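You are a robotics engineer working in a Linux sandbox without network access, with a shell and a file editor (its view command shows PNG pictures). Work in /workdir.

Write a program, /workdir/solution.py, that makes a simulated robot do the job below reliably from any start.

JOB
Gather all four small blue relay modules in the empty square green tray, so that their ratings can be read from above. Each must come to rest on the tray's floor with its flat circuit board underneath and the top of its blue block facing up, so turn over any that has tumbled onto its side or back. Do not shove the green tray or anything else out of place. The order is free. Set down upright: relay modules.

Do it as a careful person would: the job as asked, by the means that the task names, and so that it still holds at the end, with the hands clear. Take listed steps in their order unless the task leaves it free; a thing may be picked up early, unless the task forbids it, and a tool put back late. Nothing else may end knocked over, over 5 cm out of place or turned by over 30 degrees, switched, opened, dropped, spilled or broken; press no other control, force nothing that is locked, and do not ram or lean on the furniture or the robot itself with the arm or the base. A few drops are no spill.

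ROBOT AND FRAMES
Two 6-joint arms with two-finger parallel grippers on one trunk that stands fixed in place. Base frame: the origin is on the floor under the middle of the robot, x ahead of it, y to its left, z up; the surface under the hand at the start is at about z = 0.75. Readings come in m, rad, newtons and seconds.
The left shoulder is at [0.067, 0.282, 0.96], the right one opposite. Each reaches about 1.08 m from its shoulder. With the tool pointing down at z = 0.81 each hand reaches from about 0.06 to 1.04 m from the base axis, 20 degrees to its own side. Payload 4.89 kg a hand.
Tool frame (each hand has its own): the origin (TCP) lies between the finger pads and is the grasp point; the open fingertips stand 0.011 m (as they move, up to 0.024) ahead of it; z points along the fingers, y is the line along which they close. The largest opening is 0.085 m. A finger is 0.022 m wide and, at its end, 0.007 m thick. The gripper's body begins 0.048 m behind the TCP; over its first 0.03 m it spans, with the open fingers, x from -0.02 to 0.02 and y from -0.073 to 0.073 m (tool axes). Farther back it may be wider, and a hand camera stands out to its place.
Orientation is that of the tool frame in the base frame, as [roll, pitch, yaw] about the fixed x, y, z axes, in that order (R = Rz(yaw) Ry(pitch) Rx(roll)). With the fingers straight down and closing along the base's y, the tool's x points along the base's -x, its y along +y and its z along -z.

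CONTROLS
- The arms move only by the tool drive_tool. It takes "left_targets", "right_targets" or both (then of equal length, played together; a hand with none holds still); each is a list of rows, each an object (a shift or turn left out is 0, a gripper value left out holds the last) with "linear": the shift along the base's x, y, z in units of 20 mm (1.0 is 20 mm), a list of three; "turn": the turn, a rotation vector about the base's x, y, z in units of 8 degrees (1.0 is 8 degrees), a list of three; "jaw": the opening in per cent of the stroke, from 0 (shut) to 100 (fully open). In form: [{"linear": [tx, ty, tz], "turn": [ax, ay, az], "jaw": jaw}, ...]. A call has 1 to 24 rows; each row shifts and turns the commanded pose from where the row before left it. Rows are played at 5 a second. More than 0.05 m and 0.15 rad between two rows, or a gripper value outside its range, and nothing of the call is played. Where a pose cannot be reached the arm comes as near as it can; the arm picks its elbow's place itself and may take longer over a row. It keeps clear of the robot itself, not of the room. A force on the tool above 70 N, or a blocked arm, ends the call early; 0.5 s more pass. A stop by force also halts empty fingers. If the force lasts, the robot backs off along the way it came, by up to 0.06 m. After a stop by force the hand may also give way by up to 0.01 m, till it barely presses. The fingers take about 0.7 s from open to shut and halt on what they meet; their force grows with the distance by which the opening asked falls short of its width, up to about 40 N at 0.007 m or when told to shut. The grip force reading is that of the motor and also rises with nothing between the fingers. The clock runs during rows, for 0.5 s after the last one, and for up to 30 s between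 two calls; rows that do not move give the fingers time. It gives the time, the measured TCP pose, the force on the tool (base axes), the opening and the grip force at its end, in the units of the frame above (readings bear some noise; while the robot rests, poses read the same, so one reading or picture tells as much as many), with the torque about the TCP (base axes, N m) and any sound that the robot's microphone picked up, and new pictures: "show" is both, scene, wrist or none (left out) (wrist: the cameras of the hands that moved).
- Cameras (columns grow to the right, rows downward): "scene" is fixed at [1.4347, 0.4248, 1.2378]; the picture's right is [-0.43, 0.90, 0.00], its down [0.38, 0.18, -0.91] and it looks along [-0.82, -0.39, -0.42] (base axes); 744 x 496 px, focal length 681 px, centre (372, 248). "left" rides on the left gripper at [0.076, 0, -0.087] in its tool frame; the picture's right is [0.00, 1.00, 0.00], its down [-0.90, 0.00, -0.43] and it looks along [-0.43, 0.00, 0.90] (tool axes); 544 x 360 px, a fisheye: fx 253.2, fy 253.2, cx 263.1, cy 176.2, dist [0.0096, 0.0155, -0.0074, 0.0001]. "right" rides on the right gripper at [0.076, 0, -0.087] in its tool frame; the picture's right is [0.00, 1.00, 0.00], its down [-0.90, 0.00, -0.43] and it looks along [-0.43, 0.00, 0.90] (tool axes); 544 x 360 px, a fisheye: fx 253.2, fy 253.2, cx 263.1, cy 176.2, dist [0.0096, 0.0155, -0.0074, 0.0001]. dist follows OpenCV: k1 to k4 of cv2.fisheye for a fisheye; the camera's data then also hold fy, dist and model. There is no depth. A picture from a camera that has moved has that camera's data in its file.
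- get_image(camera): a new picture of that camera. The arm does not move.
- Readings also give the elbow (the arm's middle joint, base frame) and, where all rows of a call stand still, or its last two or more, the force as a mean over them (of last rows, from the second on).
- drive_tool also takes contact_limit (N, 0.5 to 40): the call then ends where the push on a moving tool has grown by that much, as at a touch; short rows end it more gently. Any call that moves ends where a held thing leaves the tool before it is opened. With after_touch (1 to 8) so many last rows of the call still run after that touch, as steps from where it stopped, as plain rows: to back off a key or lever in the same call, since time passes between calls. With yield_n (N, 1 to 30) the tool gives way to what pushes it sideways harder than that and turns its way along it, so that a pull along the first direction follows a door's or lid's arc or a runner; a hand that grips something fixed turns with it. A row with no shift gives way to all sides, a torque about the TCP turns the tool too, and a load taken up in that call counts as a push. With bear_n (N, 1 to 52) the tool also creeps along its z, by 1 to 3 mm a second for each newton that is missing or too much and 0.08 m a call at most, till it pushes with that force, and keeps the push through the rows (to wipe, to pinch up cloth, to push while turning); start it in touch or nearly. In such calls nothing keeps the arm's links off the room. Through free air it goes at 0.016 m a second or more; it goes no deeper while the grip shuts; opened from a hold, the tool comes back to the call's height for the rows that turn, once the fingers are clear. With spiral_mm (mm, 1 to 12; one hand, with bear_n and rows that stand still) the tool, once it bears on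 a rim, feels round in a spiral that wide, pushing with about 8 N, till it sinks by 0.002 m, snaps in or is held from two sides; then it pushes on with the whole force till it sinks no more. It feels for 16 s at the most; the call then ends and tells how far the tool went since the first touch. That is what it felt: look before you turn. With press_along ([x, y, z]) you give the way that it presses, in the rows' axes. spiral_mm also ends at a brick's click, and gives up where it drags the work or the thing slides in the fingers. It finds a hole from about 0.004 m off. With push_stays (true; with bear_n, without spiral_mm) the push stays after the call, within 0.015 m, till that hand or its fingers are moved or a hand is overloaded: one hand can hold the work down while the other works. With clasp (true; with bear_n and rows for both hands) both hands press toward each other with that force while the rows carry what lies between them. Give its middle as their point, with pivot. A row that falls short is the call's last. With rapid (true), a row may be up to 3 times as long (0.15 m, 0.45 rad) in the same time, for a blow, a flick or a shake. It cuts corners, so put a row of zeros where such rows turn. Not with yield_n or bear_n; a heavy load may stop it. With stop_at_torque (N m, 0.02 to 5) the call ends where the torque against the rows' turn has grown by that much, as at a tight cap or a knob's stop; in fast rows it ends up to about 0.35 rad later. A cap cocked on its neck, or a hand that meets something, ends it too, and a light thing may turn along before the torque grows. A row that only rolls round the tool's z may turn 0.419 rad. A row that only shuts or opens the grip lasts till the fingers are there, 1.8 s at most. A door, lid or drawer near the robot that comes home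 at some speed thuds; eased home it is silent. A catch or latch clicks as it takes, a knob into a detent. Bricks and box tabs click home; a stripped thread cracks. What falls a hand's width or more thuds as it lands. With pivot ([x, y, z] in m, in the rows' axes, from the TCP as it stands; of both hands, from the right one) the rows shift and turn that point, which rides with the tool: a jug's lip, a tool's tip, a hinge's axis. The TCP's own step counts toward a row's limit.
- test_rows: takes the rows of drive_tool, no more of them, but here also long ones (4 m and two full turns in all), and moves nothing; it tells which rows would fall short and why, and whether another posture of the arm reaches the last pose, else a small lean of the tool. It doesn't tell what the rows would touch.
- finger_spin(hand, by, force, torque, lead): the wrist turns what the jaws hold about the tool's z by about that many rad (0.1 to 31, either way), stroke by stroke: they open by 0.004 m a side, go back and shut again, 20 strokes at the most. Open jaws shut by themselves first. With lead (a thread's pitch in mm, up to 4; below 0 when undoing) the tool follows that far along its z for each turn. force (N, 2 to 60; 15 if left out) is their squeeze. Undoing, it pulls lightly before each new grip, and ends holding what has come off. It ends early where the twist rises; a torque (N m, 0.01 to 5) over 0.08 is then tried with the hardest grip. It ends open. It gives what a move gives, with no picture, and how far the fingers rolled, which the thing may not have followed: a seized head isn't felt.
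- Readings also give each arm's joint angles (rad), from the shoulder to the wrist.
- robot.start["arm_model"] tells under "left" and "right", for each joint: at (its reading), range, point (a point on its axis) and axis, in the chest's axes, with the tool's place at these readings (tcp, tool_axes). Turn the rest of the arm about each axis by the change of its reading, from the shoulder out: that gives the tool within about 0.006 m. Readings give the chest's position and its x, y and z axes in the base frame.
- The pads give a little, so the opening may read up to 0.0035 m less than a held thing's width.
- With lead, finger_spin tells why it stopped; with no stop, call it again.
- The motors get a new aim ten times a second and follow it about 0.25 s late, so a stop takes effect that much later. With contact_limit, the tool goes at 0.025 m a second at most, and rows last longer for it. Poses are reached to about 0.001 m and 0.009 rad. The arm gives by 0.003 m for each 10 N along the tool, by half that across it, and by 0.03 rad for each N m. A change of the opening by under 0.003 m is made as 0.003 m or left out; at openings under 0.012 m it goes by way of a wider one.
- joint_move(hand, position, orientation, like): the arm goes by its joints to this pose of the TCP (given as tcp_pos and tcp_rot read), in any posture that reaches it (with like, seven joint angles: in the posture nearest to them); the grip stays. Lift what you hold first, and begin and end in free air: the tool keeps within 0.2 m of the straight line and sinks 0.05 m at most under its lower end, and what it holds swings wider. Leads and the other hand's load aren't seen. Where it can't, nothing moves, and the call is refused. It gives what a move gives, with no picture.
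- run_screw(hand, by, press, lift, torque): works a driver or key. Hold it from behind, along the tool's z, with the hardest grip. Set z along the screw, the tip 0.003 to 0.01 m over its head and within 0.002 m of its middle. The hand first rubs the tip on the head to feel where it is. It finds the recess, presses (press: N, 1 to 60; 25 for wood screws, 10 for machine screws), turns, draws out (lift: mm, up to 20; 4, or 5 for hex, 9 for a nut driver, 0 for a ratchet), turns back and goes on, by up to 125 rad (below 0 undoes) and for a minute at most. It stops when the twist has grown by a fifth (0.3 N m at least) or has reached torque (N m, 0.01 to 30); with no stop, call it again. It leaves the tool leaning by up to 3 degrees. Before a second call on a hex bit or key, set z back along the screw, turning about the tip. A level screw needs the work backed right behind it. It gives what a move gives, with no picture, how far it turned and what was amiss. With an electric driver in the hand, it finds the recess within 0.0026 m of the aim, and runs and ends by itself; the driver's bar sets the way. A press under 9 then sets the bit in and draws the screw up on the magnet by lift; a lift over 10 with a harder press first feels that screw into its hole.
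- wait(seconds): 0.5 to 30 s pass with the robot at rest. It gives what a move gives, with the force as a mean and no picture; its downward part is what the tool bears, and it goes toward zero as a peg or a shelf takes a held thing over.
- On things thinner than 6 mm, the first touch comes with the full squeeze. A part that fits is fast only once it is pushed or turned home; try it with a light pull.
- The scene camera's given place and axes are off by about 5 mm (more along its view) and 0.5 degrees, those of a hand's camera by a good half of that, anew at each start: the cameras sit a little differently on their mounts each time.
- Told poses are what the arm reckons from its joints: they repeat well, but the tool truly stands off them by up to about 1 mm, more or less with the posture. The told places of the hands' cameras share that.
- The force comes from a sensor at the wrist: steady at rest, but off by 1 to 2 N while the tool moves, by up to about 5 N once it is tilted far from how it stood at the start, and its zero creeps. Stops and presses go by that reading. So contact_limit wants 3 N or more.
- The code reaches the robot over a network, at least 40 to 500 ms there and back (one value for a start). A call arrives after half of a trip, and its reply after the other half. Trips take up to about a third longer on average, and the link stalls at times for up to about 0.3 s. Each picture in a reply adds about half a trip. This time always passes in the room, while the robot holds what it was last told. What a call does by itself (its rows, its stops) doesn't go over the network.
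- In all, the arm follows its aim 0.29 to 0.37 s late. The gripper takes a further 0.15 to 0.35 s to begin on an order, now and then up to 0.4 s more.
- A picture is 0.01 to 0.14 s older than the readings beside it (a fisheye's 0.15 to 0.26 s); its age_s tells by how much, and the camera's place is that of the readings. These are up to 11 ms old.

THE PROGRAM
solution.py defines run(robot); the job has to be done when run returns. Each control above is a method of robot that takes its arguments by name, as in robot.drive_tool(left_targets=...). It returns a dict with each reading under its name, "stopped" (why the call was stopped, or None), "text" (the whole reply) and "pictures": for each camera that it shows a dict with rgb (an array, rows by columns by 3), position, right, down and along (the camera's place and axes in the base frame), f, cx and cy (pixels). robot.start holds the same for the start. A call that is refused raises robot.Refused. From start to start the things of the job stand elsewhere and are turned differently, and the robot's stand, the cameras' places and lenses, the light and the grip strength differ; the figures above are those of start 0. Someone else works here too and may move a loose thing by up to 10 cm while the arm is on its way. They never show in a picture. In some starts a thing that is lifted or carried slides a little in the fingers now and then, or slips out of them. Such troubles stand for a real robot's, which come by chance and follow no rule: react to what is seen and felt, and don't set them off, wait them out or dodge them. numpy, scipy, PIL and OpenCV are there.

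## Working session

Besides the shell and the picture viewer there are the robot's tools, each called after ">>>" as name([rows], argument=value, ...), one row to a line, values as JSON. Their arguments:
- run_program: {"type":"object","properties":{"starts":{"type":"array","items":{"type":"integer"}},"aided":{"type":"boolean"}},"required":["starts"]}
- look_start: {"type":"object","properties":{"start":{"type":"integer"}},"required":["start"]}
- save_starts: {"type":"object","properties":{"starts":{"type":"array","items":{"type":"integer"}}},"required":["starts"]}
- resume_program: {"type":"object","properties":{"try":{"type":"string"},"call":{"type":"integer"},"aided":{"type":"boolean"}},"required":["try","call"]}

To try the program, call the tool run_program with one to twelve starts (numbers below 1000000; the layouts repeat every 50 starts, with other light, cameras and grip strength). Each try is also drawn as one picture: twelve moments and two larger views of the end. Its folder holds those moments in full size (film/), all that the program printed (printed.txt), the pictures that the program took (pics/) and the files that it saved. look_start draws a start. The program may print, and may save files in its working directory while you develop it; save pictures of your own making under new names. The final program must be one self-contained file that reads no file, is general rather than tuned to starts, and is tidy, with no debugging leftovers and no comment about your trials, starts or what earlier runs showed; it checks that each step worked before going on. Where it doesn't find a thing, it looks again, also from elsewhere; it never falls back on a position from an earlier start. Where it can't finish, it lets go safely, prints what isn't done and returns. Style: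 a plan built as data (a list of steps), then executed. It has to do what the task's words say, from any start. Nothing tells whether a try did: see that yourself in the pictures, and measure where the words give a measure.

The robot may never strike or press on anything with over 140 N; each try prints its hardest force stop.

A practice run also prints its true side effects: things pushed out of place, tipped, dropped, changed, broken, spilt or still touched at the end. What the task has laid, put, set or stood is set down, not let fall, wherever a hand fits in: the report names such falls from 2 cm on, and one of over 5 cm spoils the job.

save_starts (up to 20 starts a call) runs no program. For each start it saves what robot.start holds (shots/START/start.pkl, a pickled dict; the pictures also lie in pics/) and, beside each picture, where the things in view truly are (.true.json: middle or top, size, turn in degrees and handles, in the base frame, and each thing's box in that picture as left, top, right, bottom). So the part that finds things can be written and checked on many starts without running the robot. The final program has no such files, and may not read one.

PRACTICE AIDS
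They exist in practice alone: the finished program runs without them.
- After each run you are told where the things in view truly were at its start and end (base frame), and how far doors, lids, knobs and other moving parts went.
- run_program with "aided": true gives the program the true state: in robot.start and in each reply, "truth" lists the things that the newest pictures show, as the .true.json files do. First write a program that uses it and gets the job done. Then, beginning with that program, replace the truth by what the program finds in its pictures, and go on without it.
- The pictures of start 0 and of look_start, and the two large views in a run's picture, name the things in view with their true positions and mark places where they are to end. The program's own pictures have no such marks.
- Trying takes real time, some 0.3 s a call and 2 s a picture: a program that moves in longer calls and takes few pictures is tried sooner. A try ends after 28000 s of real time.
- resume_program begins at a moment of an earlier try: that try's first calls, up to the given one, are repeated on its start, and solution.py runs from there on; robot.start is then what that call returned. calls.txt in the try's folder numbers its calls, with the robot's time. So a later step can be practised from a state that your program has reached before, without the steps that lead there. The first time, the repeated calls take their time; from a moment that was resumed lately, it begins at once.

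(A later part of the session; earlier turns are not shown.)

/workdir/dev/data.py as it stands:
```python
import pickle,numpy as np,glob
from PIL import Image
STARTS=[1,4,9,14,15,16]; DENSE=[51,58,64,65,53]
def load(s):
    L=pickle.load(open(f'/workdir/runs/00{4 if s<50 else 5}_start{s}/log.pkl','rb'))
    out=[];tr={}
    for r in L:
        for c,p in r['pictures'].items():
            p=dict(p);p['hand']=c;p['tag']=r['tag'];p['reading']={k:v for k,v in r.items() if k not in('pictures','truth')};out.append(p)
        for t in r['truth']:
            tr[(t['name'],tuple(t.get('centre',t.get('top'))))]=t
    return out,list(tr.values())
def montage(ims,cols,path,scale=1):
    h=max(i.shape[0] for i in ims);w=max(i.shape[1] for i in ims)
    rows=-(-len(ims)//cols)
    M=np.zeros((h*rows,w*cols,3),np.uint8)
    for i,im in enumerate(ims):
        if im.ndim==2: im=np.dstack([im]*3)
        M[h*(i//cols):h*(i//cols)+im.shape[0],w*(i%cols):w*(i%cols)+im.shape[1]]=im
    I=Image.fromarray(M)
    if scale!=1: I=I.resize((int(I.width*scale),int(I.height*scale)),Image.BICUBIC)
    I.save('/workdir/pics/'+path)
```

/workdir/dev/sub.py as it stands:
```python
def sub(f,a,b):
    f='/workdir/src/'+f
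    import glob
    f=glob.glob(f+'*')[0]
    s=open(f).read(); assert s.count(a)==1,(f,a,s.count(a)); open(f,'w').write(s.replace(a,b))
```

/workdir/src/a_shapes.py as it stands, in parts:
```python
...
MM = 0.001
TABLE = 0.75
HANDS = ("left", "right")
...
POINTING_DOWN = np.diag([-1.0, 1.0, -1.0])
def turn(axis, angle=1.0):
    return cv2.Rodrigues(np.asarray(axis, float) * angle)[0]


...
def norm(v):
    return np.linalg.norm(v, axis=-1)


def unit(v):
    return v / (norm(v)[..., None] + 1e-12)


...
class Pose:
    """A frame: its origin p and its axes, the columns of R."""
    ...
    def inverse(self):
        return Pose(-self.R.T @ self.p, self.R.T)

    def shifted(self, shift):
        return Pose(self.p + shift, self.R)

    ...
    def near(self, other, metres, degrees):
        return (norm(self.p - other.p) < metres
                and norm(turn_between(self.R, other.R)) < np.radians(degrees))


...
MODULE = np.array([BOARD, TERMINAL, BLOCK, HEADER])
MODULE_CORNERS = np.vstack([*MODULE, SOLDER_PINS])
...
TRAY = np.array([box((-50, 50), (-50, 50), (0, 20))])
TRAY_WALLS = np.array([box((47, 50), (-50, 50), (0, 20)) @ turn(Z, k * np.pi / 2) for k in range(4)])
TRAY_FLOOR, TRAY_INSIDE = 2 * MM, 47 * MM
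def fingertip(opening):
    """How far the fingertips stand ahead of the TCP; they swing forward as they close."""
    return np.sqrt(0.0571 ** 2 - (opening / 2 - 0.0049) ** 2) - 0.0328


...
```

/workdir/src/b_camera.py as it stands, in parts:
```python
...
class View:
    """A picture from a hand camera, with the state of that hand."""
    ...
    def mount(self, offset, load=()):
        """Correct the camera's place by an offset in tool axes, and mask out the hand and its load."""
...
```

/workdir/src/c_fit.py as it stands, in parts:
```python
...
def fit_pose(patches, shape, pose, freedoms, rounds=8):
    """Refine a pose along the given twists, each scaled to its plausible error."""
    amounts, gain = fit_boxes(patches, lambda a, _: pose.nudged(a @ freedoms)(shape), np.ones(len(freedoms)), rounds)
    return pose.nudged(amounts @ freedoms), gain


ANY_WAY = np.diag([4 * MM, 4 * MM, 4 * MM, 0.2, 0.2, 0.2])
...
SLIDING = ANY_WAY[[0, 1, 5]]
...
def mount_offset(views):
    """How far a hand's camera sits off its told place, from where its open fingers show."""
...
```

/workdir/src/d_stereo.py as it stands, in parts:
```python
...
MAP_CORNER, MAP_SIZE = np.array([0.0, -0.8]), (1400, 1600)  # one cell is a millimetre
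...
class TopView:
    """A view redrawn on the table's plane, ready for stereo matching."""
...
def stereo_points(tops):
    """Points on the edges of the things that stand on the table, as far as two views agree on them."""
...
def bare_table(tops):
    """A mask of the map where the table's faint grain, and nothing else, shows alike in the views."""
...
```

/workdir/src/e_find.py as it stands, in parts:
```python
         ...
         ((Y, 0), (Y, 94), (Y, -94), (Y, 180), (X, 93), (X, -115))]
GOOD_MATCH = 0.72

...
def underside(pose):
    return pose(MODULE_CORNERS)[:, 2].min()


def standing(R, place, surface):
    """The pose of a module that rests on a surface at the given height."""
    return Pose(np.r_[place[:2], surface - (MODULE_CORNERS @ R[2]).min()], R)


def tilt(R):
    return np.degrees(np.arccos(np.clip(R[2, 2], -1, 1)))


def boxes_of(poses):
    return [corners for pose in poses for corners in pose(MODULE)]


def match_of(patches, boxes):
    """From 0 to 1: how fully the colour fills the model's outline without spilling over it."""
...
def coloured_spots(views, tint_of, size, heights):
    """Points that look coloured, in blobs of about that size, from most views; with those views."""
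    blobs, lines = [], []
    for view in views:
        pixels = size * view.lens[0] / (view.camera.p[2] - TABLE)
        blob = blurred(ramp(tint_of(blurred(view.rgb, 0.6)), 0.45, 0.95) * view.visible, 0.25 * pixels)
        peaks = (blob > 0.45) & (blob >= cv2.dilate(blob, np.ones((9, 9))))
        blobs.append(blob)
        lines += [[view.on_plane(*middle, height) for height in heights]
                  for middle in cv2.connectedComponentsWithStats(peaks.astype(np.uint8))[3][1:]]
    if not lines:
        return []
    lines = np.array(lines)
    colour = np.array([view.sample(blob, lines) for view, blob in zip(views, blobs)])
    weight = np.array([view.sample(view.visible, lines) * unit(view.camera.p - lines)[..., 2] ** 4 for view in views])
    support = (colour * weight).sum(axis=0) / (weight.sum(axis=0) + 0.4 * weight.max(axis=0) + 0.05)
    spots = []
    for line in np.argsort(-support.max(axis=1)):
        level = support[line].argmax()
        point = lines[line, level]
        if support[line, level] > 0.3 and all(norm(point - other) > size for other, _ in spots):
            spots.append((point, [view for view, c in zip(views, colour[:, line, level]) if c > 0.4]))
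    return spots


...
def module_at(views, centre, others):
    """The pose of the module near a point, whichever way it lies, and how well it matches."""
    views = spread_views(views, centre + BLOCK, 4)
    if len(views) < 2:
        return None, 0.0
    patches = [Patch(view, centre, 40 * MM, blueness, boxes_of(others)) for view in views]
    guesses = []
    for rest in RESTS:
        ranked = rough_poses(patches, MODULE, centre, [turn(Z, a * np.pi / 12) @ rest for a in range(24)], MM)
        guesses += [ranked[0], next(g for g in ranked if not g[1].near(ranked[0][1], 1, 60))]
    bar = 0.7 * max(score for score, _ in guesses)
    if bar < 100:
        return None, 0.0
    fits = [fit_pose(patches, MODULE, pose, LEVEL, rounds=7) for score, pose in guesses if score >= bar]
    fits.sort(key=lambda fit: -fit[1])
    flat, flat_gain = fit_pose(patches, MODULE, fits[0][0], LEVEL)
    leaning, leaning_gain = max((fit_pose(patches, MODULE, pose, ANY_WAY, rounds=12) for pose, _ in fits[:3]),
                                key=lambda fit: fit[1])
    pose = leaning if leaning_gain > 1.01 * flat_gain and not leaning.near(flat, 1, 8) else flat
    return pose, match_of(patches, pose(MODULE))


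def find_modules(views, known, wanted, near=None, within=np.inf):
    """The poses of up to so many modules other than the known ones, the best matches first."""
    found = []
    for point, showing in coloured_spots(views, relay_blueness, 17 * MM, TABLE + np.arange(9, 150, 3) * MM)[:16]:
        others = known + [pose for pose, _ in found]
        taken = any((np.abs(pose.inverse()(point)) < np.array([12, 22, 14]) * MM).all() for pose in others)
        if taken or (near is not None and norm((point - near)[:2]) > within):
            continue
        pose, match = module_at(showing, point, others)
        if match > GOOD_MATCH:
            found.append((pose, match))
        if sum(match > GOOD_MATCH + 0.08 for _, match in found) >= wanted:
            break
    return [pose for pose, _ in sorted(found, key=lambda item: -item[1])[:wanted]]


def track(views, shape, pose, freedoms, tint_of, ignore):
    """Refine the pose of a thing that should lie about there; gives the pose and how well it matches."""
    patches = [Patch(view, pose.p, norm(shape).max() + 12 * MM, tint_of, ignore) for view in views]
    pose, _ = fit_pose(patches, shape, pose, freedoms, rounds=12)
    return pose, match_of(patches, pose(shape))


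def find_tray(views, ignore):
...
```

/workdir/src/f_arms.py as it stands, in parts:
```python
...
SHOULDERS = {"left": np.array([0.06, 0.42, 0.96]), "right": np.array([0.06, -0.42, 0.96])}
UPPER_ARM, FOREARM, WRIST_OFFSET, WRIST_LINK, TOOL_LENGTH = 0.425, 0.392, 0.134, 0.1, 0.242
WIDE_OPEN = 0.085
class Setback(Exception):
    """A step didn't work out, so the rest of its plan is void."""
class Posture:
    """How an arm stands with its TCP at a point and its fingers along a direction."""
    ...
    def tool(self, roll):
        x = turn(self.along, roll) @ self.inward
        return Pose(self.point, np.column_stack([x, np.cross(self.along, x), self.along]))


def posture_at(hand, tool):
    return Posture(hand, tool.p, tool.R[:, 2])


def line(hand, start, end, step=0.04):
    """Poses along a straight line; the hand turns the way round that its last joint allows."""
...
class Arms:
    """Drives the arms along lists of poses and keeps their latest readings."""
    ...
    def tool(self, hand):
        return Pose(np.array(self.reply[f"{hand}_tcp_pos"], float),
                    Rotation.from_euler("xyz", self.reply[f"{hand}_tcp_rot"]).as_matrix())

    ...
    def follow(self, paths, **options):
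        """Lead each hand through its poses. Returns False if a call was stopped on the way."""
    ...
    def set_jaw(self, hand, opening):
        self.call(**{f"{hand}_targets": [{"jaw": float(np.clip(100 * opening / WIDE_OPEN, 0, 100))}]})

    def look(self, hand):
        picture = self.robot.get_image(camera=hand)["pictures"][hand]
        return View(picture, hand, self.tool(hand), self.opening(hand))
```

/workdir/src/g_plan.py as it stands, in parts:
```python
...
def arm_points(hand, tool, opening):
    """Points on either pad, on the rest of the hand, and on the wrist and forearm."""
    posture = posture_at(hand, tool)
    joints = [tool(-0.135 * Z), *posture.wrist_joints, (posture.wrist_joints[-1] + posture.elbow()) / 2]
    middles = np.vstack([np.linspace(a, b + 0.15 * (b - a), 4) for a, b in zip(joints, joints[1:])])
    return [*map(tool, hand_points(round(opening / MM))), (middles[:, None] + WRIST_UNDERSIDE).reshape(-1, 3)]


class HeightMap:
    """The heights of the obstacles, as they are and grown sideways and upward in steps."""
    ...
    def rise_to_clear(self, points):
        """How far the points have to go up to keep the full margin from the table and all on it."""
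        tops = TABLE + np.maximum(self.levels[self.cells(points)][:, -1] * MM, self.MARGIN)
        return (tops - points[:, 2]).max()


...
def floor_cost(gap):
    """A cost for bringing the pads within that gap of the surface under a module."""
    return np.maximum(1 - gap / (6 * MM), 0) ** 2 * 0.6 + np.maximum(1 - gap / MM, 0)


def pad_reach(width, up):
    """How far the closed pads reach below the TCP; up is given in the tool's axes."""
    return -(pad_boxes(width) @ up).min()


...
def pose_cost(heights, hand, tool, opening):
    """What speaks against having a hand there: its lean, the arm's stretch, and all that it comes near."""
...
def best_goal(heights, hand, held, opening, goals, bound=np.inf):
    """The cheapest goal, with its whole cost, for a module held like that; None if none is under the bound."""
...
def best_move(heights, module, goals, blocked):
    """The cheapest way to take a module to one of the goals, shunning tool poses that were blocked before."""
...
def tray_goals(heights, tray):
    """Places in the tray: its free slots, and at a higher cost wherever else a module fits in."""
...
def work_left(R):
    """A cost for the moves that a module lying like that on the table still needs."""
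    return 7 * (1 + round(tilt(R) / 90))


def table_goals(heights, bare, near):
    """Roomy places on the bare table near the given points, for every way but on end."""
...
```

```bash
cd /workdir/dev && python - <<'E'
from sub import sub
s=open('/workdir/src/e_find.py').read()
a=s.index('def find_modules('); b=s.index('def track(')
s=s[:a]+'''def find_modules(views, known, wanted, decoys):
    """The poses of up to so many modules other than the known ones.

    Where good matches are too few, fair ones are taken too, unless they lie at a known decoy.
    """
    good, fair = [], []
    for point, showing in coloured_spots(views, relay_blueness, 17 * MM, TABLE + np.arange(9, 150, 3) * MM)[:20]:
        if len(good) == wanted:
            break
        if not any(within(pose, MODULE, 4 * MM, point) for pose in known + good):
            pose, match = module_at(showing, point, known + good)
            if match > GOOD_MATCH:
                good.append(pose)
            elif match > FAIR_MATCH and all(norm(pose.p - decoy) > 0.02 for decoy in decoys):
                fair.append((match, pose))
    return (good + [pose for _, pose in sorted(fair, key=lambda item: -item[0])])[:wanted]


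'''+s[b:]
s=s.replace('GOOD_MATCH = 0.72','GOOD_MATCH, FAIR_MATCH = 0.75, 0.62')
s=s.replace('''def boxes_of(''','''def within(pose, shape, margin, points):
    """Whether each point lies in the bounding box of a shape, grown by a margin."""
    local = pose.inverse()(points)
    return ((local > shape.min(axis=(0, 1)) - margin) & (local < shape.max(axis=(0, 1)) + margin)).all(axis=-1)


def boxes_of(''')
s=s.replace('''        if support[line, level] > 0.3 and all(norm(point - other) > size for other, _ in spots):''','''        on_map = (abs((point[:2] - MAP_CORNER) / MM / MAP_SIZE - 0.5) < 0.5).all()
        if on_map and support[line, level] > 0.3 and all(norm(point - other) > size for other, _ in spots):''')
s=s.replace('''    return pose, match_of(patches, pose(MODULE))
''','''    match, height = match_of(patches, pose(MODULE)), underside(pose) - TABLE
    if pose is flat and height < 1.5 * MM:
        pose, _ = fit_pose(patches, MODULE, pose.shifted(-height * Z), SLIDING, rounds=5)
    return pose, match if height > -8 * MM else 0.0
''')
open('/workdir/src/e_find.py','w').write(s)
sub('f_','''    def look(self, hand):
        picture = self.robot.get_image(camera=hand)["pictures"][hand]
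        return View(picture, hand, self.tool(hand), self.opening(hand))
''','''    def look(self, *hands):
        """A view from each of these hands, once the arms have come to rest."""
        self.reply = self.robot.wait(seconds=0.5)
        return [View(self.robot.get_image(camera=hand)["pictures"][hand], hand, self.tool(hand), self.opening(hand))
                for hand in hands]
''')
E
cat > ../src/h_job.py <<'E'


# ---------------------------------------------------------------------------- plans

MODULE_COUNT = 4
MAX_PLANS, MAX_SURVEYS = 50, 5
HOVER = 28 * MM
TOUCH_N = 4.0
SURVEY_HEIGHT, LOOK_HEIGHT = TABLE + 0.23, TABLE + 0.14
OTHER_HAND = dict(zip(HANDS, HANDS[::-1]))


def inspecting(hand, place):
    """Like every plan, a list of steps: each is the name of a method of Job, and its arguments."""
    return [("park", OTHER_HAND[hand]),
            ("inspect", hand, place)]


def picking(hand, module, grip):
    return [("park", OTHER_HAND[hand]),
            ("travel", hand, (module @ grip.tool).shifted(HOVER * Z), grip.opening),
            ("centre_over_module", hand, module, grip),
            ("lower", hand),
            ("close", hand, module, grip),
            ("lift", hand),
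            ("check_hold", hand)]


def placing(hand, goal):
    return [("park", OTHER_HAND[hand]),
            ("carry", hand, goal),
            ("check_hold", hand),
            ("centre_over_goal", hand, goal),
            ("set_down", hand),
            ("release", hand),
            ("lift", hand),
            ("inspect", hand, goal.p)]


def finishing(loaded_hands):
    letting_go = [(action, hand) for hand in loaded_hands for action in ("sink", "release", "lift")]
    return letting_go + [("park", hand) for hand in HANDS]


def pulled_into_reach(hand, tools):
    """The poses, shifted toward the shoulder together until the arm reaches them all."""
    inward = unit((SHOULDERS[hand] - tools[0].p) * (1, 1, 0))
    while max(posture_at(hand, tool).stretch for tool in tools) > UPPER_ARM + FOREARM - 10 * MM:
        tools = [tool.shifted(5 * MM * inward) for tool in tools]
    return tools


def survey_stops(facing):
    """Poses for both hands that zigzag along three lanes, the cameras looking inward (1) or outward (-1)."""
    stops = []
    for lane, y in enumerate((0.2, 0.02, -0.16)):
        for k, x in enumerate(np.linspace(0.44, 0.86, 7)[::(-1) ** lane]):
            tools = [Pose(np.array([x, y + 0.27 * side + 0.025 * (-1) ** k, SURVEY_HEIGHT]),
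                          turn(Z, -side * facing * np.pi / 2) @ POINTING_DOWN) for side in (1, -1)]
            stops.append({hand: pulled_into_reach(hand, [tool])[0] for hand, tool in zip(HANDS, tools)})
    return stops


def raised_to(tool, height):
    return tool.shifted(max(height - tool.p[2], 0) * Z)


# ---------------------------------------------------------------------------- what is known

class Bench:
    """What has been seen and learnt of the things on the table."""

    def __init__(self):
        self.tray = None
        self.modules = []  # the poses of those that aren't held
        self.inspected = []  # the poses that come from a close look
        self.placed = []  # the poses in which a module was set down
        self.decoys = []  # places where a close look showed no module
        self.blocked = []  # tool poses on the way to which the hand met something
        self.obstacles = np.zeros((0, 3))
        self.bare = np.zeros(MAP_SIZE[::-1], bool)

    def others(self, module):
        return [other for other in self.modules if other is not module]

    def add_obstacles(self, points):
        """Take stereo points into the map, except those of the tray and the modules."""
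        points = np.vstack([self.obstacles, points])
        for pose, shape in [(module, MODULE) for module in self.modules] + [(self.tray, TRAY)]:
            if pose:
                points = points[~within(pose, shape, 7 * MM, points)]
        self.obstacles = points

    def heights(self, without=None):
        walls = self.tray(TRAY_WALLS) if self.tray else []
        return HeightMap(self.obstacles, [*boxes_of(self.others(without)), *walls])

    def update_tray(self, tray):
        """Keep the slots as they were; at first they point to the farther shoulder. Tells if the tray moved."""
        far = max(SHOULDERS.values(), key=lambda shoulder: norm(shoulder - tray.p))
        old, way = self.tray, self.tray.R[:, 1] if self.tray else tray.p - far
        R = max((turn(Z, k * np.pi / 2) @ tray.R for k in range(4)), key=lambda R: R[:, 1] @ way)
        tray = Pose(tray.p, R)
        moved = old is not None and not old.near(tray, 6 * MM, 5)
        if moved:
            self.modules = [tray @ old.inverse() @ pose if self.in_tray(pose.p) else pose for pose in self.modules]
        self.tray = tray
        return moved

    def in_tray(self, point):
        return self.tray is not None and within(self.tray, TRAY, 0.01, point)

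    def seated(self, module):
        """Whether a module stands upright on the tray's floor."""
        local = self.tray.inverse() @ module
        return (tilt(local.R) < 8 and underside(local) < TRAY_FLOOR + 4 * MM
                and abs(local(MODULE_CORNERS)[:, :2]).max() < TRAY_INSIDE + 3 * MM)

    def as_placed(self, module):
        return any(module.near(pose, 8 * MM, 20) for pose in self.placed)

    def settled(self, module):
        """Whether a module is seated where it leaves room for the others."""
        local = self.tray.inverse() @ module
        in_slot = norm((local.p - SLOTS)[:, :2]).min() < 5 * MM and abs(local.R[1, 1]) > 0.98
        return self.seated(module) and (in_slot or self.as_placed(module))

    def goals(self, heights, place, below=np.inf):
        """Where a module can go from a place: the tray, or the table in ways that leave less work than that."""
        on_table = table_goals(heights, self.bare, [place, self.tray.p])
        goals = tray_goals(heights, self.tray) + [goal for goal in on_table if work_left(goal.pose.R) < below]
        return sorted(goals, key=lambda goal: goal.cost)

    def next_move(self):
        """The move that gains the most for its cost; a stray in the tray comes first."""
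        moves = []
        for module in itertools.filterfalse(self.settled, self.modules):
            heights = self.heights(without=module)
            below = work_left(module.R) if self.as_placed(module) and not self.in_tray(module.p) else np.inf
            moves.append(best_move(heights, module, self.goals(heights, module.p, below), self.blocked))
        return min((move for move in moves if move.grip), default=None,
                   key=lambda move: move.cost - work_left(move.module.R) - 8 * self.in_tray(move.module.p))


# ---------------------------------------------------------------------------- doing the job

class Job:
    """Makes one plan after another from what is known, and executes their steps."""

    def __init__(self, robot):
        self.arms, self.bench = Arms(robot), Bench()
        self.mounts = {}  # each camera's offset from its told place
        self.held = {}  # for a loaded hand, the module's pose in its tool frame
        self.doubts = []  # a hand and a place that it should look at
        self.surveys, self.tray_lost = 0, True

    def missing(self):
        return MODULE_COUNT - len(self.bench.modules) - len(self.held)

    def gathered(self):
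        bench = self.bench
        return 0 if self.tray_lost else sum(bench.seated(m) and m in bench.inspected for m in bench.modules)

    def next_plan(self):
        """The steps to take next; none if the job is done or nothing more can be done."""
        bench = self.bench
        if self.doubts:
            return inspecting(*self.doubts.pop())
        if (self.tray_lost or self.missing()) and self.surveys < MAX_SURVEYS:
            return [("survey",)]
        if self.tray_lost or self.gathered() == MODULE_COUNT:
            return []
        for hand, held in self.held.items():
            heights, opening = bench.heights(), self.arms.opening(hand) + RELEASE_GAP
            goals = bench.goals(heights, self.arms.tool(hand).p)
            goal = best_goal(heights, hand, held, opening, goals, bench.blocked)
            return placing(hand, goal.pose) if goal else []
        for module in bench.modules:
            if bench.in_tray(module.p) and module not in bench.inspected:
                return inspecting(min(HANDS, key=lambda hand: norm(SHOULDERS[hand] - module.p)), module.p)
        move = bench.next_move()
        if move is None:
            return []
        if move.module not in bench.inspected:
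            return inspecting(move.hand, move.module.p)
        return picking(move.hand, move.module, move.grip) + placing(move.hand, move.goal)

    def execute(self, plan):
        """Take the steps in turn, until one of them doesn't work out."""
        for action, *arguments in plan:
            try:
                getattr(self, action)(*arguments)
            except Setback as setback:
                print(f"{action}: {setback}")
                return

    # Looking

    def view(self, hand, hide_load=True):
        return self.mounted(self.arms.look(hand)[0], hide_load)

    def mounted(self, view, hide_load=True):
        loaded = hide_load and view.hand in self.held
        view.mount(self.mounts[view.hand], self.held[view.hand](1.3 * MODULE) if loaded else ())
        return view

    def survey(self):
        """Sweep both cameras over the table and map it anew, from other angles than the last time."""
        arms, bench, views = self.arms, self.bench, []
        self.surveys += 1
        for hand in HANDS:
            self.go(hand, raised_to(arms.aims[hand], SURVEY_HEIGHT))
            self.open(hand, WIDE_OPEN)
        for stop in survey_stops(facing=1 if self.surveys % 2 else -1):
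            arms.follow({hand: line(hand, arms.aims[hand], tool) for hand, tool in stop.items()})
            views += arms.look(*HANDS)
        self.mounts = self.mounts or {hand: mount_offset([v for v in views if v.hand == hand]) for hand in HANDS}
        views = [self.mounted(view) for view in views]
        bench.modules = [module for module in bench.modules if bench.in_tray(module.p)]
        self.locate_tray(views)
        bench.modules += find_modules(views, bench.modules, self.missing(), bench.decoys)
        tops = [TopView(view) for view in views]
        bench.obstacles, bench.bare = np.zeros((0, 3)), bare_table(tops)
        bench.add_obstacles(stereo_points(tops))

    def locate_tray(self, views):
        tray = find_tray(views, boxes_of(self.bench.modules))
        self.tray_lost = tray is None
        return tray is not None and not self.bench.update_tray(tray)

    def look_around(self, hand, place):
        """Four close views of a place, from as low as the things around it allow."""
        aim, heights = self.arms.aims[hand], self.bench.heights()
        roll = np.copysign(np.pi / 2, posture_at(hand, aim).roll(aim.R))
        over = Posture(hand, np.r_[place[:2], LOOK_HEIGHT], -Z).tool(roll)
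        square = np.array([[20, 55, 0], [20, -55, 0], [-60, -55, 0], [-60, 55, 0]]) * MM
        stops = pulled_into_reach(hand, [Pose(corner, over.R) for corner in over(square)])
        round_trip = [tool for a, b in zip(stops, stops[1:] + stops[:1]) for tool in line(hand, a, b)]
        height = max(self.clear_height(heights, hand, tool, WIDE_OPEN) for tool in round_trip) + 0.01
        stops = pulled_into_reach(hand, [raised_to(stop, height) for stop in stops])
        self.travel(hand, stops[0], WIDE_OPEN)
        views = []
        for stop in stops:
            self.go(hand, stop)
            views.append(self.view(hand))
        return views

    def inspect(self, hand, place):
        """Look closely at a place, and believe what shows there."""
        bench = self.bench
        at_tray = bench.in_tray(place)
        place = bench.tray.p if at_tray else place
        views = self.look_around(hand, place)
        if at_tray and not self.locate_tray(views):
            raise Setback("the tray is no longer where it was")
        for module in [module for module in bench.modules if norm((module.p - place)[:2]) < 0.045
                       or at_tray and bench.in_tray(module.p)]:
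            bench.modules.remove(module)
            pose, match = module_at(views, module.p, bench.modules)
            if match > GOOD_MATCH:
                bench.modules.append(pose)
                bench.inspected.append(pose)
            else:
                bench.decoys.append(module.p)
        bench.modules += find_modules(views, bench.modules, self.missing(), bench.decoys)
        bench.add_obstacles(stereo_points([TopView(view) for view in views]))

    # Moving

    def clear_height(self, heights, hand, tool, opening):
        """The lowest height of the TCP at which the arm and its load keep well clear of everything."""
        points = arm_points(hand, tool, self.arms.opening(hand)) + arm_points(hand, tool, opening)
        if hand in self.held:
            points.append((tool @ self.held[hand])(MODULE_POINTS))
        return tool.p[2] + heights.rise_to_clear(np.vstack(points))

    def moved(self, hand, goal, step=0.04, **options):
        """Move in a straight line and tell whether that went through; notices if the load is lost."""
        if self.arms.aims[hand].near(goal, 0.3 * MM, 0.3):
            return True
        through = self.arms.move(hand, goal, step, **options)
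        if hand in self.held and not through:
            self.arms.set_jaw(hand, 0)
        if hand in self.held and self.arms.opening(hand) < 8 * MM:
            del self.held[hand]
            self.doubts.append((hand, np.r_[self.arms.tool(hand).p[:2], TABLE]))
            raise Setback("the module slipped out of the fingers")
        return through

    def go(self, hand, goal, step=0.04):
        if not self.moved(hand, goal, step):
            raise Setback(self.arms.reply["stopped"] or "the move was cut short")

    def feel_down(self, hand, goal, step):
        """Go down to a pose, stopping at a touch. Returns how far above it the hand ends."""
        self.moved(hand, goal, step, contact_limit=TOUCH_N)
        return self.arms.aims[hand].p[2] - goal.p[2]

    def back_off(self, hand, goal, reason):
        self.bench.blocked.append(goal)
        self.doubts.append((hand, np.r_[goal.p[:2], TABLE]))
        self.lift(hand)
        raise Setback(reason)

    def open(self, hand, opening):
        if hand not in self.held and abs(self.arms.opening(hand) - opening) > 1.5 * MM:
            self.arms.set_jaw(hand, opening)

    def travel(self, hand, goal, opening):
        """Go up, across and down to a pose, feeling the way down where room is scarce."""
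        heights, start = self.bench.heights(), self.arms.aims[hand]
        clear = [self.clear_height(heights, hand, tool, opening) for tool in [start, *line(hand, start, goal, 0.02)]]
        level = max(clear) + (0.01 if hand in self.held else 0.03)
        self.go(hand, raised_to(start, level))
        self.open(hand, opening)
        self.go(hand, raised_to(goal, level))
        self.go(hand, raised_to(goal, clear[-1]))
        if self.feel_down(hand, goal, 4 * MM) > 5 * MM:
            self.back_off(hand, goal.shifted(-HOVER * Z), "the hand met something on its way down")

    def park(self, hand):
        place = SHOULDERS[hand] * (1, 1.4, 1) + (0.32, 0, 0.06)
        if norm(self.arms.aims[hand].p - place) > 0.02:
            self.travel(hand, Posture(hand, place, -Z).tool(0), WIDE_OPEN)

    def lift(self, hand):
        self.go(hand, self.arms.aims[hand].shifted(HOVER * Z), 8 * MM)

    # Picking

    def centre_over_module(self, hand, module, grip):
        seen, match = track([self.view(hand)], MODULE, module, SLIDING, blueness, boxes_of(self.bench.others(module)))
        if match < FAIR_MATCH or not seen.near(module, 5 * MM, 8):
            self.doubts.append((hand, module.p))
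            raise Setback("the module is no longer where it was")
        self.go(hand, (seen @ grip.tool).shifted(HOVER * Z))

    def lower(self, hand):
        goal = self.arms.aims[hand].shifted(-HOVER * Z)
        if self.feel_down(hand, goal, 2.5 * MM) > 2.5 * MM:
            self.back_off(hand, goal, "the fingers met something before they were around the module")

    def close(self, hand, module, grip):
        self.arms.set_jaw(hand, 0)
        if not 11 * MM < self.arms.opening(hand) < min(grip.opening - 2 * MM, 43 * MM):
            self.open(hand, grip.opening)
            self.back_off(hand, module @ grip.tool, "the fingers didn't close on a module")
        self.bench.modules.remove(module)
        self.held[hand] = grip.tool.inverse()

    def check_hold(self, hand):
        """See whether the module sits in the fingers as supposed."""
        view = self.view(hand, hide_load=False)
        supposed = view.tool @ self.held[hand]
        between_pads = ANY_WAY[[0, 1, 2, 4]] @ np.kron(np.eye(2), view.tool.R.T)
        seen, match = track([view], MODULE, supposed, between_pads, blueness, boxes_of(self.bench.modules))
        if match > FAIR_MATCH and not seen.near(supposed, 3 * MM, 6):
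            self.held[hand] = view.tool.inverse() @ seen
            raise Setback("the module has shifted in the fingers")

    # Placing

    def carry(self, hand, goal):
        self.travel(hand, (goal @ self.held[hand].inverse()).shifted(HOVER * Z), self.arms.opening(hand))

    def centre_over_goal(self, hand, goal):
        bench = self.bench
        if bench.in_tray(goal.p):
            seen, match = track([self.view(hand)], TRAY, bench.tray, SLIDING, greenness, boxes_of(bench.modules))
            if match < GOOD_MATCH or not seen.near(bench.tray, 5 * MM, 5):
                self.doubts.append((hand, bench.tray.p))
                raise Setback("the tray doesn't show as it should")
            goal = seen @ bench.tray.inverse() @ goal
        self.go(hand, (goal @ self.held[hand].inverse()).shifted(HOVER * Z))

    def set_down(self, hand):
        """Lower the module until it touches, which it must not do too early."""
        goal = self.arms.aims[hand].shifted(-HOVER * Z)
        if self.feel_down(hand, goal.shifted(-7 * MM * Z), 1.5 * MM) > 11 * MM:
            self.back_off(hand, goal, "the module met something above its place")

    def sink(self, hand):
        """Lower the load onto whatever lies under it."""
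        aim = self.arms.aims[hand]
        self.feel_down(hand, aim.shifted((TABLE - aim.p[2]) * Z), 3 * MM)

    def release(self, hand):
        pose = self.arms.tool(hand) @ self.held.pop(hand)
        self.open(hand, self.arms.opening(hand) + RELEASE_GAP)
        self.bench.modules.append(pose)
        self.bench.placed.append(pose)


def run(robot):
    job = Job(robot)
    for _ in range(MAX_PLANS):
        plan = job.next_plan()
        if not plan:
            break
        job.execute(plan)
    job.execute(finishing(job.held))
    left = MODULE_COUNT - job.gathered()
    if job.tray_lost:
        print("Not done: the green tray wasn't found.")
    elif left:
        print(f"Not done: {left} of the relay modules aren't upright in the tray; {job.missing()} weren't found.")
    else:
        print("All four relay modules stand upright in the tray.")
E
python - <<'E'
from sub import sub
sub('g_','def best_goal(heights, hand, held, opening, goals, bound=np.inf):','def best_goal(heights, hand, held, opening, goals, blocked, bound=np.inf):')
sub('g_','floor_cost(gap) + pose_cost(heights, hand, tool, opening)','floor_cost(gap) + pose_cost(heights, hand, tool, opening, blocked)')
sub('g_','''def pose_cost(heights, hand, tool, opening):
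    """What speaks against having a hand there: its lean, the arm's stretch, and all that it comes near."""''','''def pose_cost(heights, hand, tool, opening, blocked):
    """What speaks against having a hand there: what it comes near or has met before, its lean and stretch."""''')
sub('g_','''            + (4 * max(1 - lowest / (18 * MM), 0)) ** 2
''','''            + (4 * max(1 - lowest / (18 * MM), 0)) ** 2 + 2 * sum(tool.near(other, 12 * MM, 20) for other in blocked)
''')
sub('g_','''                    tool = module @ grip.tool
                    cost = (grip.cost + pose_cost(heights, hand, tool, grip.opening)
                            + 2 * sum(tool.near(other, 12 * MM, 20) for other in blocked))
''','''                    cost = grip.cost + pose_cost(heights, hand, module @ grip.tool, grip.opening, blocked)
''')
sub('g_','goals, best.cost - pick.cost)','goals, blocked, best.cost - pick.cost)')
sub('g_',', shunning tool poses that were blocked before."""','."""')
E
cat >> env.py <<'E'
exec(open('/workdir/dev/desc.py').read())
E
cat > desc.py <<'E'
def _p(pose): return '(%.4f %.4f %.4f yawY %.1f tilt %.0f)'%(*pose.p,np.degrees(np.arctan2(-pose.R[0,1],pose.R[1,1])),tilt(pose.R))
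def _mv(m,tray):
    if not m or not m.grip: return 'no move'
    g=m.grip; a=m.module@g.tool; b=m.goal@g.tool; tip=g.tool(fingertip(g.width)*Z)*1000
    gap=lambda t,mod:(t.p[2]-pad_reach(g.width,t.R[2])-underside(mod))*1000
    return '%s cost %.2f %s grip %.2f ax %d w %.1f op %.1f tip %s lean %.0f/%.0f camz %.2f gaps %.1f/%.1f str %.3f/%.3f -> %s'%(_p(m.module),m.cost,m.hand,g.cost,abs(g.tool.R[:,1]).argmax(),g.width*1000,g.opening*1000,tip.round(1),180-tilt(a.R),180-tilt(b.R),a.R[2,0],gap(a,m.module),gap(b,m.goal),posture_at(m.hand,a).stretch,posture_at(m.hand,b).stretch,_p(tray.inverse()@m.goal) if norm(m.goal.p-tray.p)<0.06 else _p(m.goal))
E
cat > t11.py <<'E'
from env import *
def world(s):
    Q,bare,ms,tray=pickle.load(open(f'/tmp/w{s}.pkl','rb'))
    b=Bench(); b.update_tray(Pose(*tray)); b.modules=[standing(R,p,max(TABLE,underside(Pose(p,R)))) for p,R in ms]; b.bare=bare; b.add_obstacles(Q); return b
if __name__=='__main__':
  for s in map(int,sys.argv[1:]):
    b=world(s); print(s)
    for i in range(9):
        t=time.time(); m=b.next_move()
        if not m: break
        print('  %.0fs'%(time.time()-t),_mv(m,b.tray)); b.modules.remove(m.module); b.modules.append(m.goal); b.placed.append(m.goal)
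E
(OMP_NUM_THREADS=1 python t11.py 51 64 15 >o1 2>&1 &  OMP_NUM_THREADS=1 python t11.py 59 110 66 >o2 2>&1; wait); cat o1 o2
```

```text
51
Traceback (most recent call last):
  File "/workdir/dev/t11.py", line 11, in <module>
    print('  %.0fs'%(time.time()-t),_mv(m,b.tray)); b.modules.remove(m.module); b.modules.append(m.goal); b.placed.append(m.goal)
                                    ^^^
NameError: name '_mv' is not defined
59
Traceback (most recent call last):
  File "/workdir/dev/t11.py", line 11, in <module>
    print('  %.0fs'%(time.time()-t),_mv(m,b.tray)); b.modules.remove(m.module); b.modules.append(m.goal); b.placed.append(m.goal)
                                    ^^^
NameError: name '_mv' is not defined
```

```bash
cd /workdir/dev && sed -i 's/^from env import \*/from env import *\nfrom env import _mv,_p/' t11.py && (OMP_NUM_THREADS=1 python t11.py 51 64 15 >o1 2>&1 &  OMP_NUM_THREADS=1 python t11.py 59 110 66 >o2 2>&1; wait); cat o1 o2
```

```text
51
  8s (0.6408 -0.0399 0.7581 yawY -23.7 tilt 94) cost 7.39 right grip 2.10 ax 1 w 18.8 op 56.8 tip [7.6 3.  3.6] lean 57/37 camz 0.84 gaps 6.2/5.7 str 0.518/0.740 -> (-0.0180 -0.0142 0.0107 yawY 0.0 tilt 0)
  7s (0.8767 -0.2840 0.7620 yawY -50.3 tilt 0) cost 2.43 right grip 0.69 ax 0 w 15.0 op 30.0 tip [  0.  -10.5  -4. ] lean 0/0 camz 0.00 gaps 4.7/4.7 str 0.711/0.733 -> (0.0180 0.0222 0.0107 yawY 0.0 tilt 0)
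  6s (0.6613 -0.0687 0.7591 yawY 31.8 tilt 0) cost 5.30 left grip 0.31 ax 0 w 15.0 op 30.0 tip [ 0.   3.  -2.5] lean 0/0 camz 0.00 gaps 6.2/6.2 str 0.663/0.614 -> (0.0180 -0.0222 0.0107 yawY 180.0 tilt 0)
  3s (0.7027 0.2622 0.7595 yawY 166.7 tilt 0) cost 7.93 left grip 0.63 ax 0 w 15.0 op 30.0 tip [ 0.  12.9 -1.2] lean 15/15 camz 0.26 gaps 4.7/4.7 str 0.554/0.621 -> (-0.0180 0.0262 0.0107 yawY 180.0 tilt 0)
64
  8s (0.6417 -0.0252 0.7586 yawY 40.5 tilt 94) cost 6.73 right grip 2.11 ax 1 w 18.8 op 56.8 tip [6.8 3.  4. ] lean 52/42 camz 0.79 gaps 5.8/5.4 str 0.420/0.745 -> (-0.0180 -0.0142 0.0107 yawY -0.0 tilt 0)
  7s (0.8765 -0.2833 0.7616 yawY -50.9 tilt 0) cost 2.00 right grip 0.78 ax 0 w 15.0 op 30.0 tip [ 0.  -7.4 -0.9] lean 15/15 camz -0.26 gaps 4.9/4.9 str 0.654/0.668 -> (0.0180 0.0222 0.0107 yawY -0.0 tilt 0)
  5s (0.3810 -0.0963 0.7587 yawY -63.3 tilt 0) cost 4.82 right grip 0.69 ax 0 w 15.0 op 30.0 tip [ 0.  -4.2 -1.1] lean 15/15 camz -0.26 gaps 4.7/4.7 str 0.268/0.627 -> (0.0180 -0.0222 0.0107 yawY -0.0 tilt 0)
  2s (1.0425 0.3268 0.7622 yawY -101.8 tilt 0) cost 11.87 left grip 1.36 ax 0 w 15.0 op 22.0 tip [ 0.  16.1  0.6] lean 22/22 camz -0.37 gaps 5.2/5.2 str 0.801/0.628 -> (-0.0220 0.0262 0.0107 yawY 180.0 tilt 0)
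15
  8s (0.5712 0.0454 0.7589 yawY 40.5 tilt 94) cost 6.52 left grip 2.32 ax 1 w 18.8 op 56.8 tip [4.  3.  6.4] lean 57/37 camz 0.84 gaps 2.4/8.4 str 0.510/0.663 -> (-0.0180 -0.0142 0.0107 yawY -0.0 tilt 0)
  7s (0.3101 -0.0246 0.7598 yawY -18.5 tilt 0) cost 1.16 left grip 0.31 ax 0 w 15.0 op 30.0 tip [ 0.   3.  -2.5] lean 0/0 camz 0.00 gaps 6.2/6.2 str 0.395/0.533 -> (0.0180 0.0222 0.0107 yawY 180.0 tilt 0)
  5s (0.8062 -0.2115 0.7616 yawY -50.7 tilt 0) cost 4.98 right grip 1.52 ax 1 w 18.8 op 56.8 tip [1.7 3.  6.2] lean 15/15 camz -0.26 gaps 12.0/12.0 str 0.644/0.694 -> (0.0180 -0.0222 0.0107 yawY 180.0 tilt 0)
  3s (0.7781 0.1134 0.7598 yawY -38.5 tilt 0) cost 7.96 left grip 1.14 ax 1 w 18.8 op 56.8 tip [2.3 3.  5. ] lean 10/10 camz 0.17 gaps 11.8/11.8 str 0.631/0.525 -> (-0.0180 0.0222 0.0107 yawY -90.0 tilt 0)
59
  9s (0.6504 -0.0092 0.7581 yawY -20.2 tilt 94) cost 6.36 right grip 2.10 ax 1 w 18.8 op 56.8 tip [7.6 3.  3.6] lean 57/37 camz 0.84 gaps 6.2/5.7 str 0.538/0.730 -> (0.0180 0.0142 0.0107 yawY 180.0 tilt 0)
  8s (0.7593 0.0018 0.7587 yawY 94.5 tilt 0) cost 2.90 left grip 0.91 ax 0 w 15.0 op 22.0 tip [ 0.   3.  -2.5] lean 0/0 camz 0.00 gaps 6.2/6.2 str 0.704/0.578 -> (-0.0180 -0.0222 0.0107 yawY 180.0 tilt 0)
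  6s (0.8778 -0.2839 0.7624 yawY -50.7 tilt 0) cost 4.69 right grip 1.32 ax 1 w 18.8 op 56.8 tip [7.2 3.  4.6] lean 5/5 camz -0.09 gaps 12.4/12.4 str 0.716/0.744 -> (-0.0180 0.0222 0.0107 yawY -0.0 tilt 0)
  4s (0.4945 -0.1418 0.7587 yawY 108.5 tilt 0) cost 8.33 right grip 0.31 ax 0 w 15.0 op 30.0 tip [ 0.   3.  -2.5] lean 0/0 camz 0.00 gaps 6.2/6.2 str 0.400/0.693 -> (0.0180 -0.0262 0.0107 yawY 180.0 tilt 0)
110
  8s (0.6423 0.0466 0.7581 yawY 40.8 tilt 94) cost 6.91 left grip 2.15 ax 1 w 18.8 op 56.8 tip [7.9 3.  3. ] lean 52/42 camz 0.79 gaps 7.0/4.3 str 0.552/0.447 -> (0.0180 0.0222 0.0107 yawY 180.0 tilt 0)
  7s (0.9846 0.3521 0.7587 yawY 51.8 tilt 0) cost 1.83 left grip 0.44 ax 0 w 15.0 op 30.0 tip [ 0.   1.  -0.8] lean 15/15 camz -0.26 gaps 5.1/5.1 str 0.762/0.538 -> (-0.0180 0.0222 0.0107 yawY 180.0 tilt 0)
  5s (0.5663 -0.0579 0.7587 yawY 55.8 tilt 0) cost 3.79 left grip 0.50 ax 0 w 15.0 op 30.0 tip [ 0.   9.5 -1.4] lean 10/10 camz 0.17 gaps 5.4/5.4 str 0.626/0.569 -> (0.0180 -0.0222 0.0107 yawY 0.0 tilt 0)
  2s (0.8776 -0.2119 0.7619 yawY -51.6 tilt 0) cost 7.20 right grip 1.74 ax 1 w 18.8 op 56.8 tip [7.  3.  7.7] lean 22/22 camz -0.37 gaps 12.3/12.3 str 0.705/0.750 -> (-0.0180 -0.0222 0.0107 yawY 180.0 tilt 0)
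66
  9s (0.5704 0.0453 0.7581 yawY 41.4 tilt 94) cost 6.52 left grip 2.10 ax 1 w 18.8 op 56.8 tip [7.6 3.  3.6] lean 57/37 camz 0.84 gaps 6.2/5.7 str 0.512/0.664 -> (-0.0180 -0.0202 0.0107 yawY 0.0 tilt 0)
  7s (0.6265 0.0592 0.7587 yawY 32.5 tilt 0) cost 2.15 left grip 0.47 ax 0 w 15.0 op 30.0 tip [ 0.  -1.2 -2.1] lean 5/5 camz 0.09 gaps 5.6/5.6 str 0.585/0.544 -> (0.0180 0.0222 0.0107 yawY 180.0 tilt 0)
  5s (0.5440 0.2139 0.7587 yawY 111.6 tilt 0) cost 4.52 left grip 1.52 ax 1 w 18.8 op 56.8 tip [6.3 3.  6.4] lean 15/15 camz 0.26 gaps 12.2/12.2 str 0.462/0.582 -> (0.0180 -0.0222 0.0107 yawY 180.0 tilt 0)
  2s (0.8064 -0.2122 0.7613 yawY -51.0 tilt 0) cost 5.69 right grip 1.52 ax 1 w 18.8 op 56.8 tip [1.7 3.  6.2] lean 15/15 camz -0.26 gaps 12.0/12.0 str 0.644/0.748 -> (-0.0180 0.0222 0.0107 yawY 0.0 tilt 0)
```

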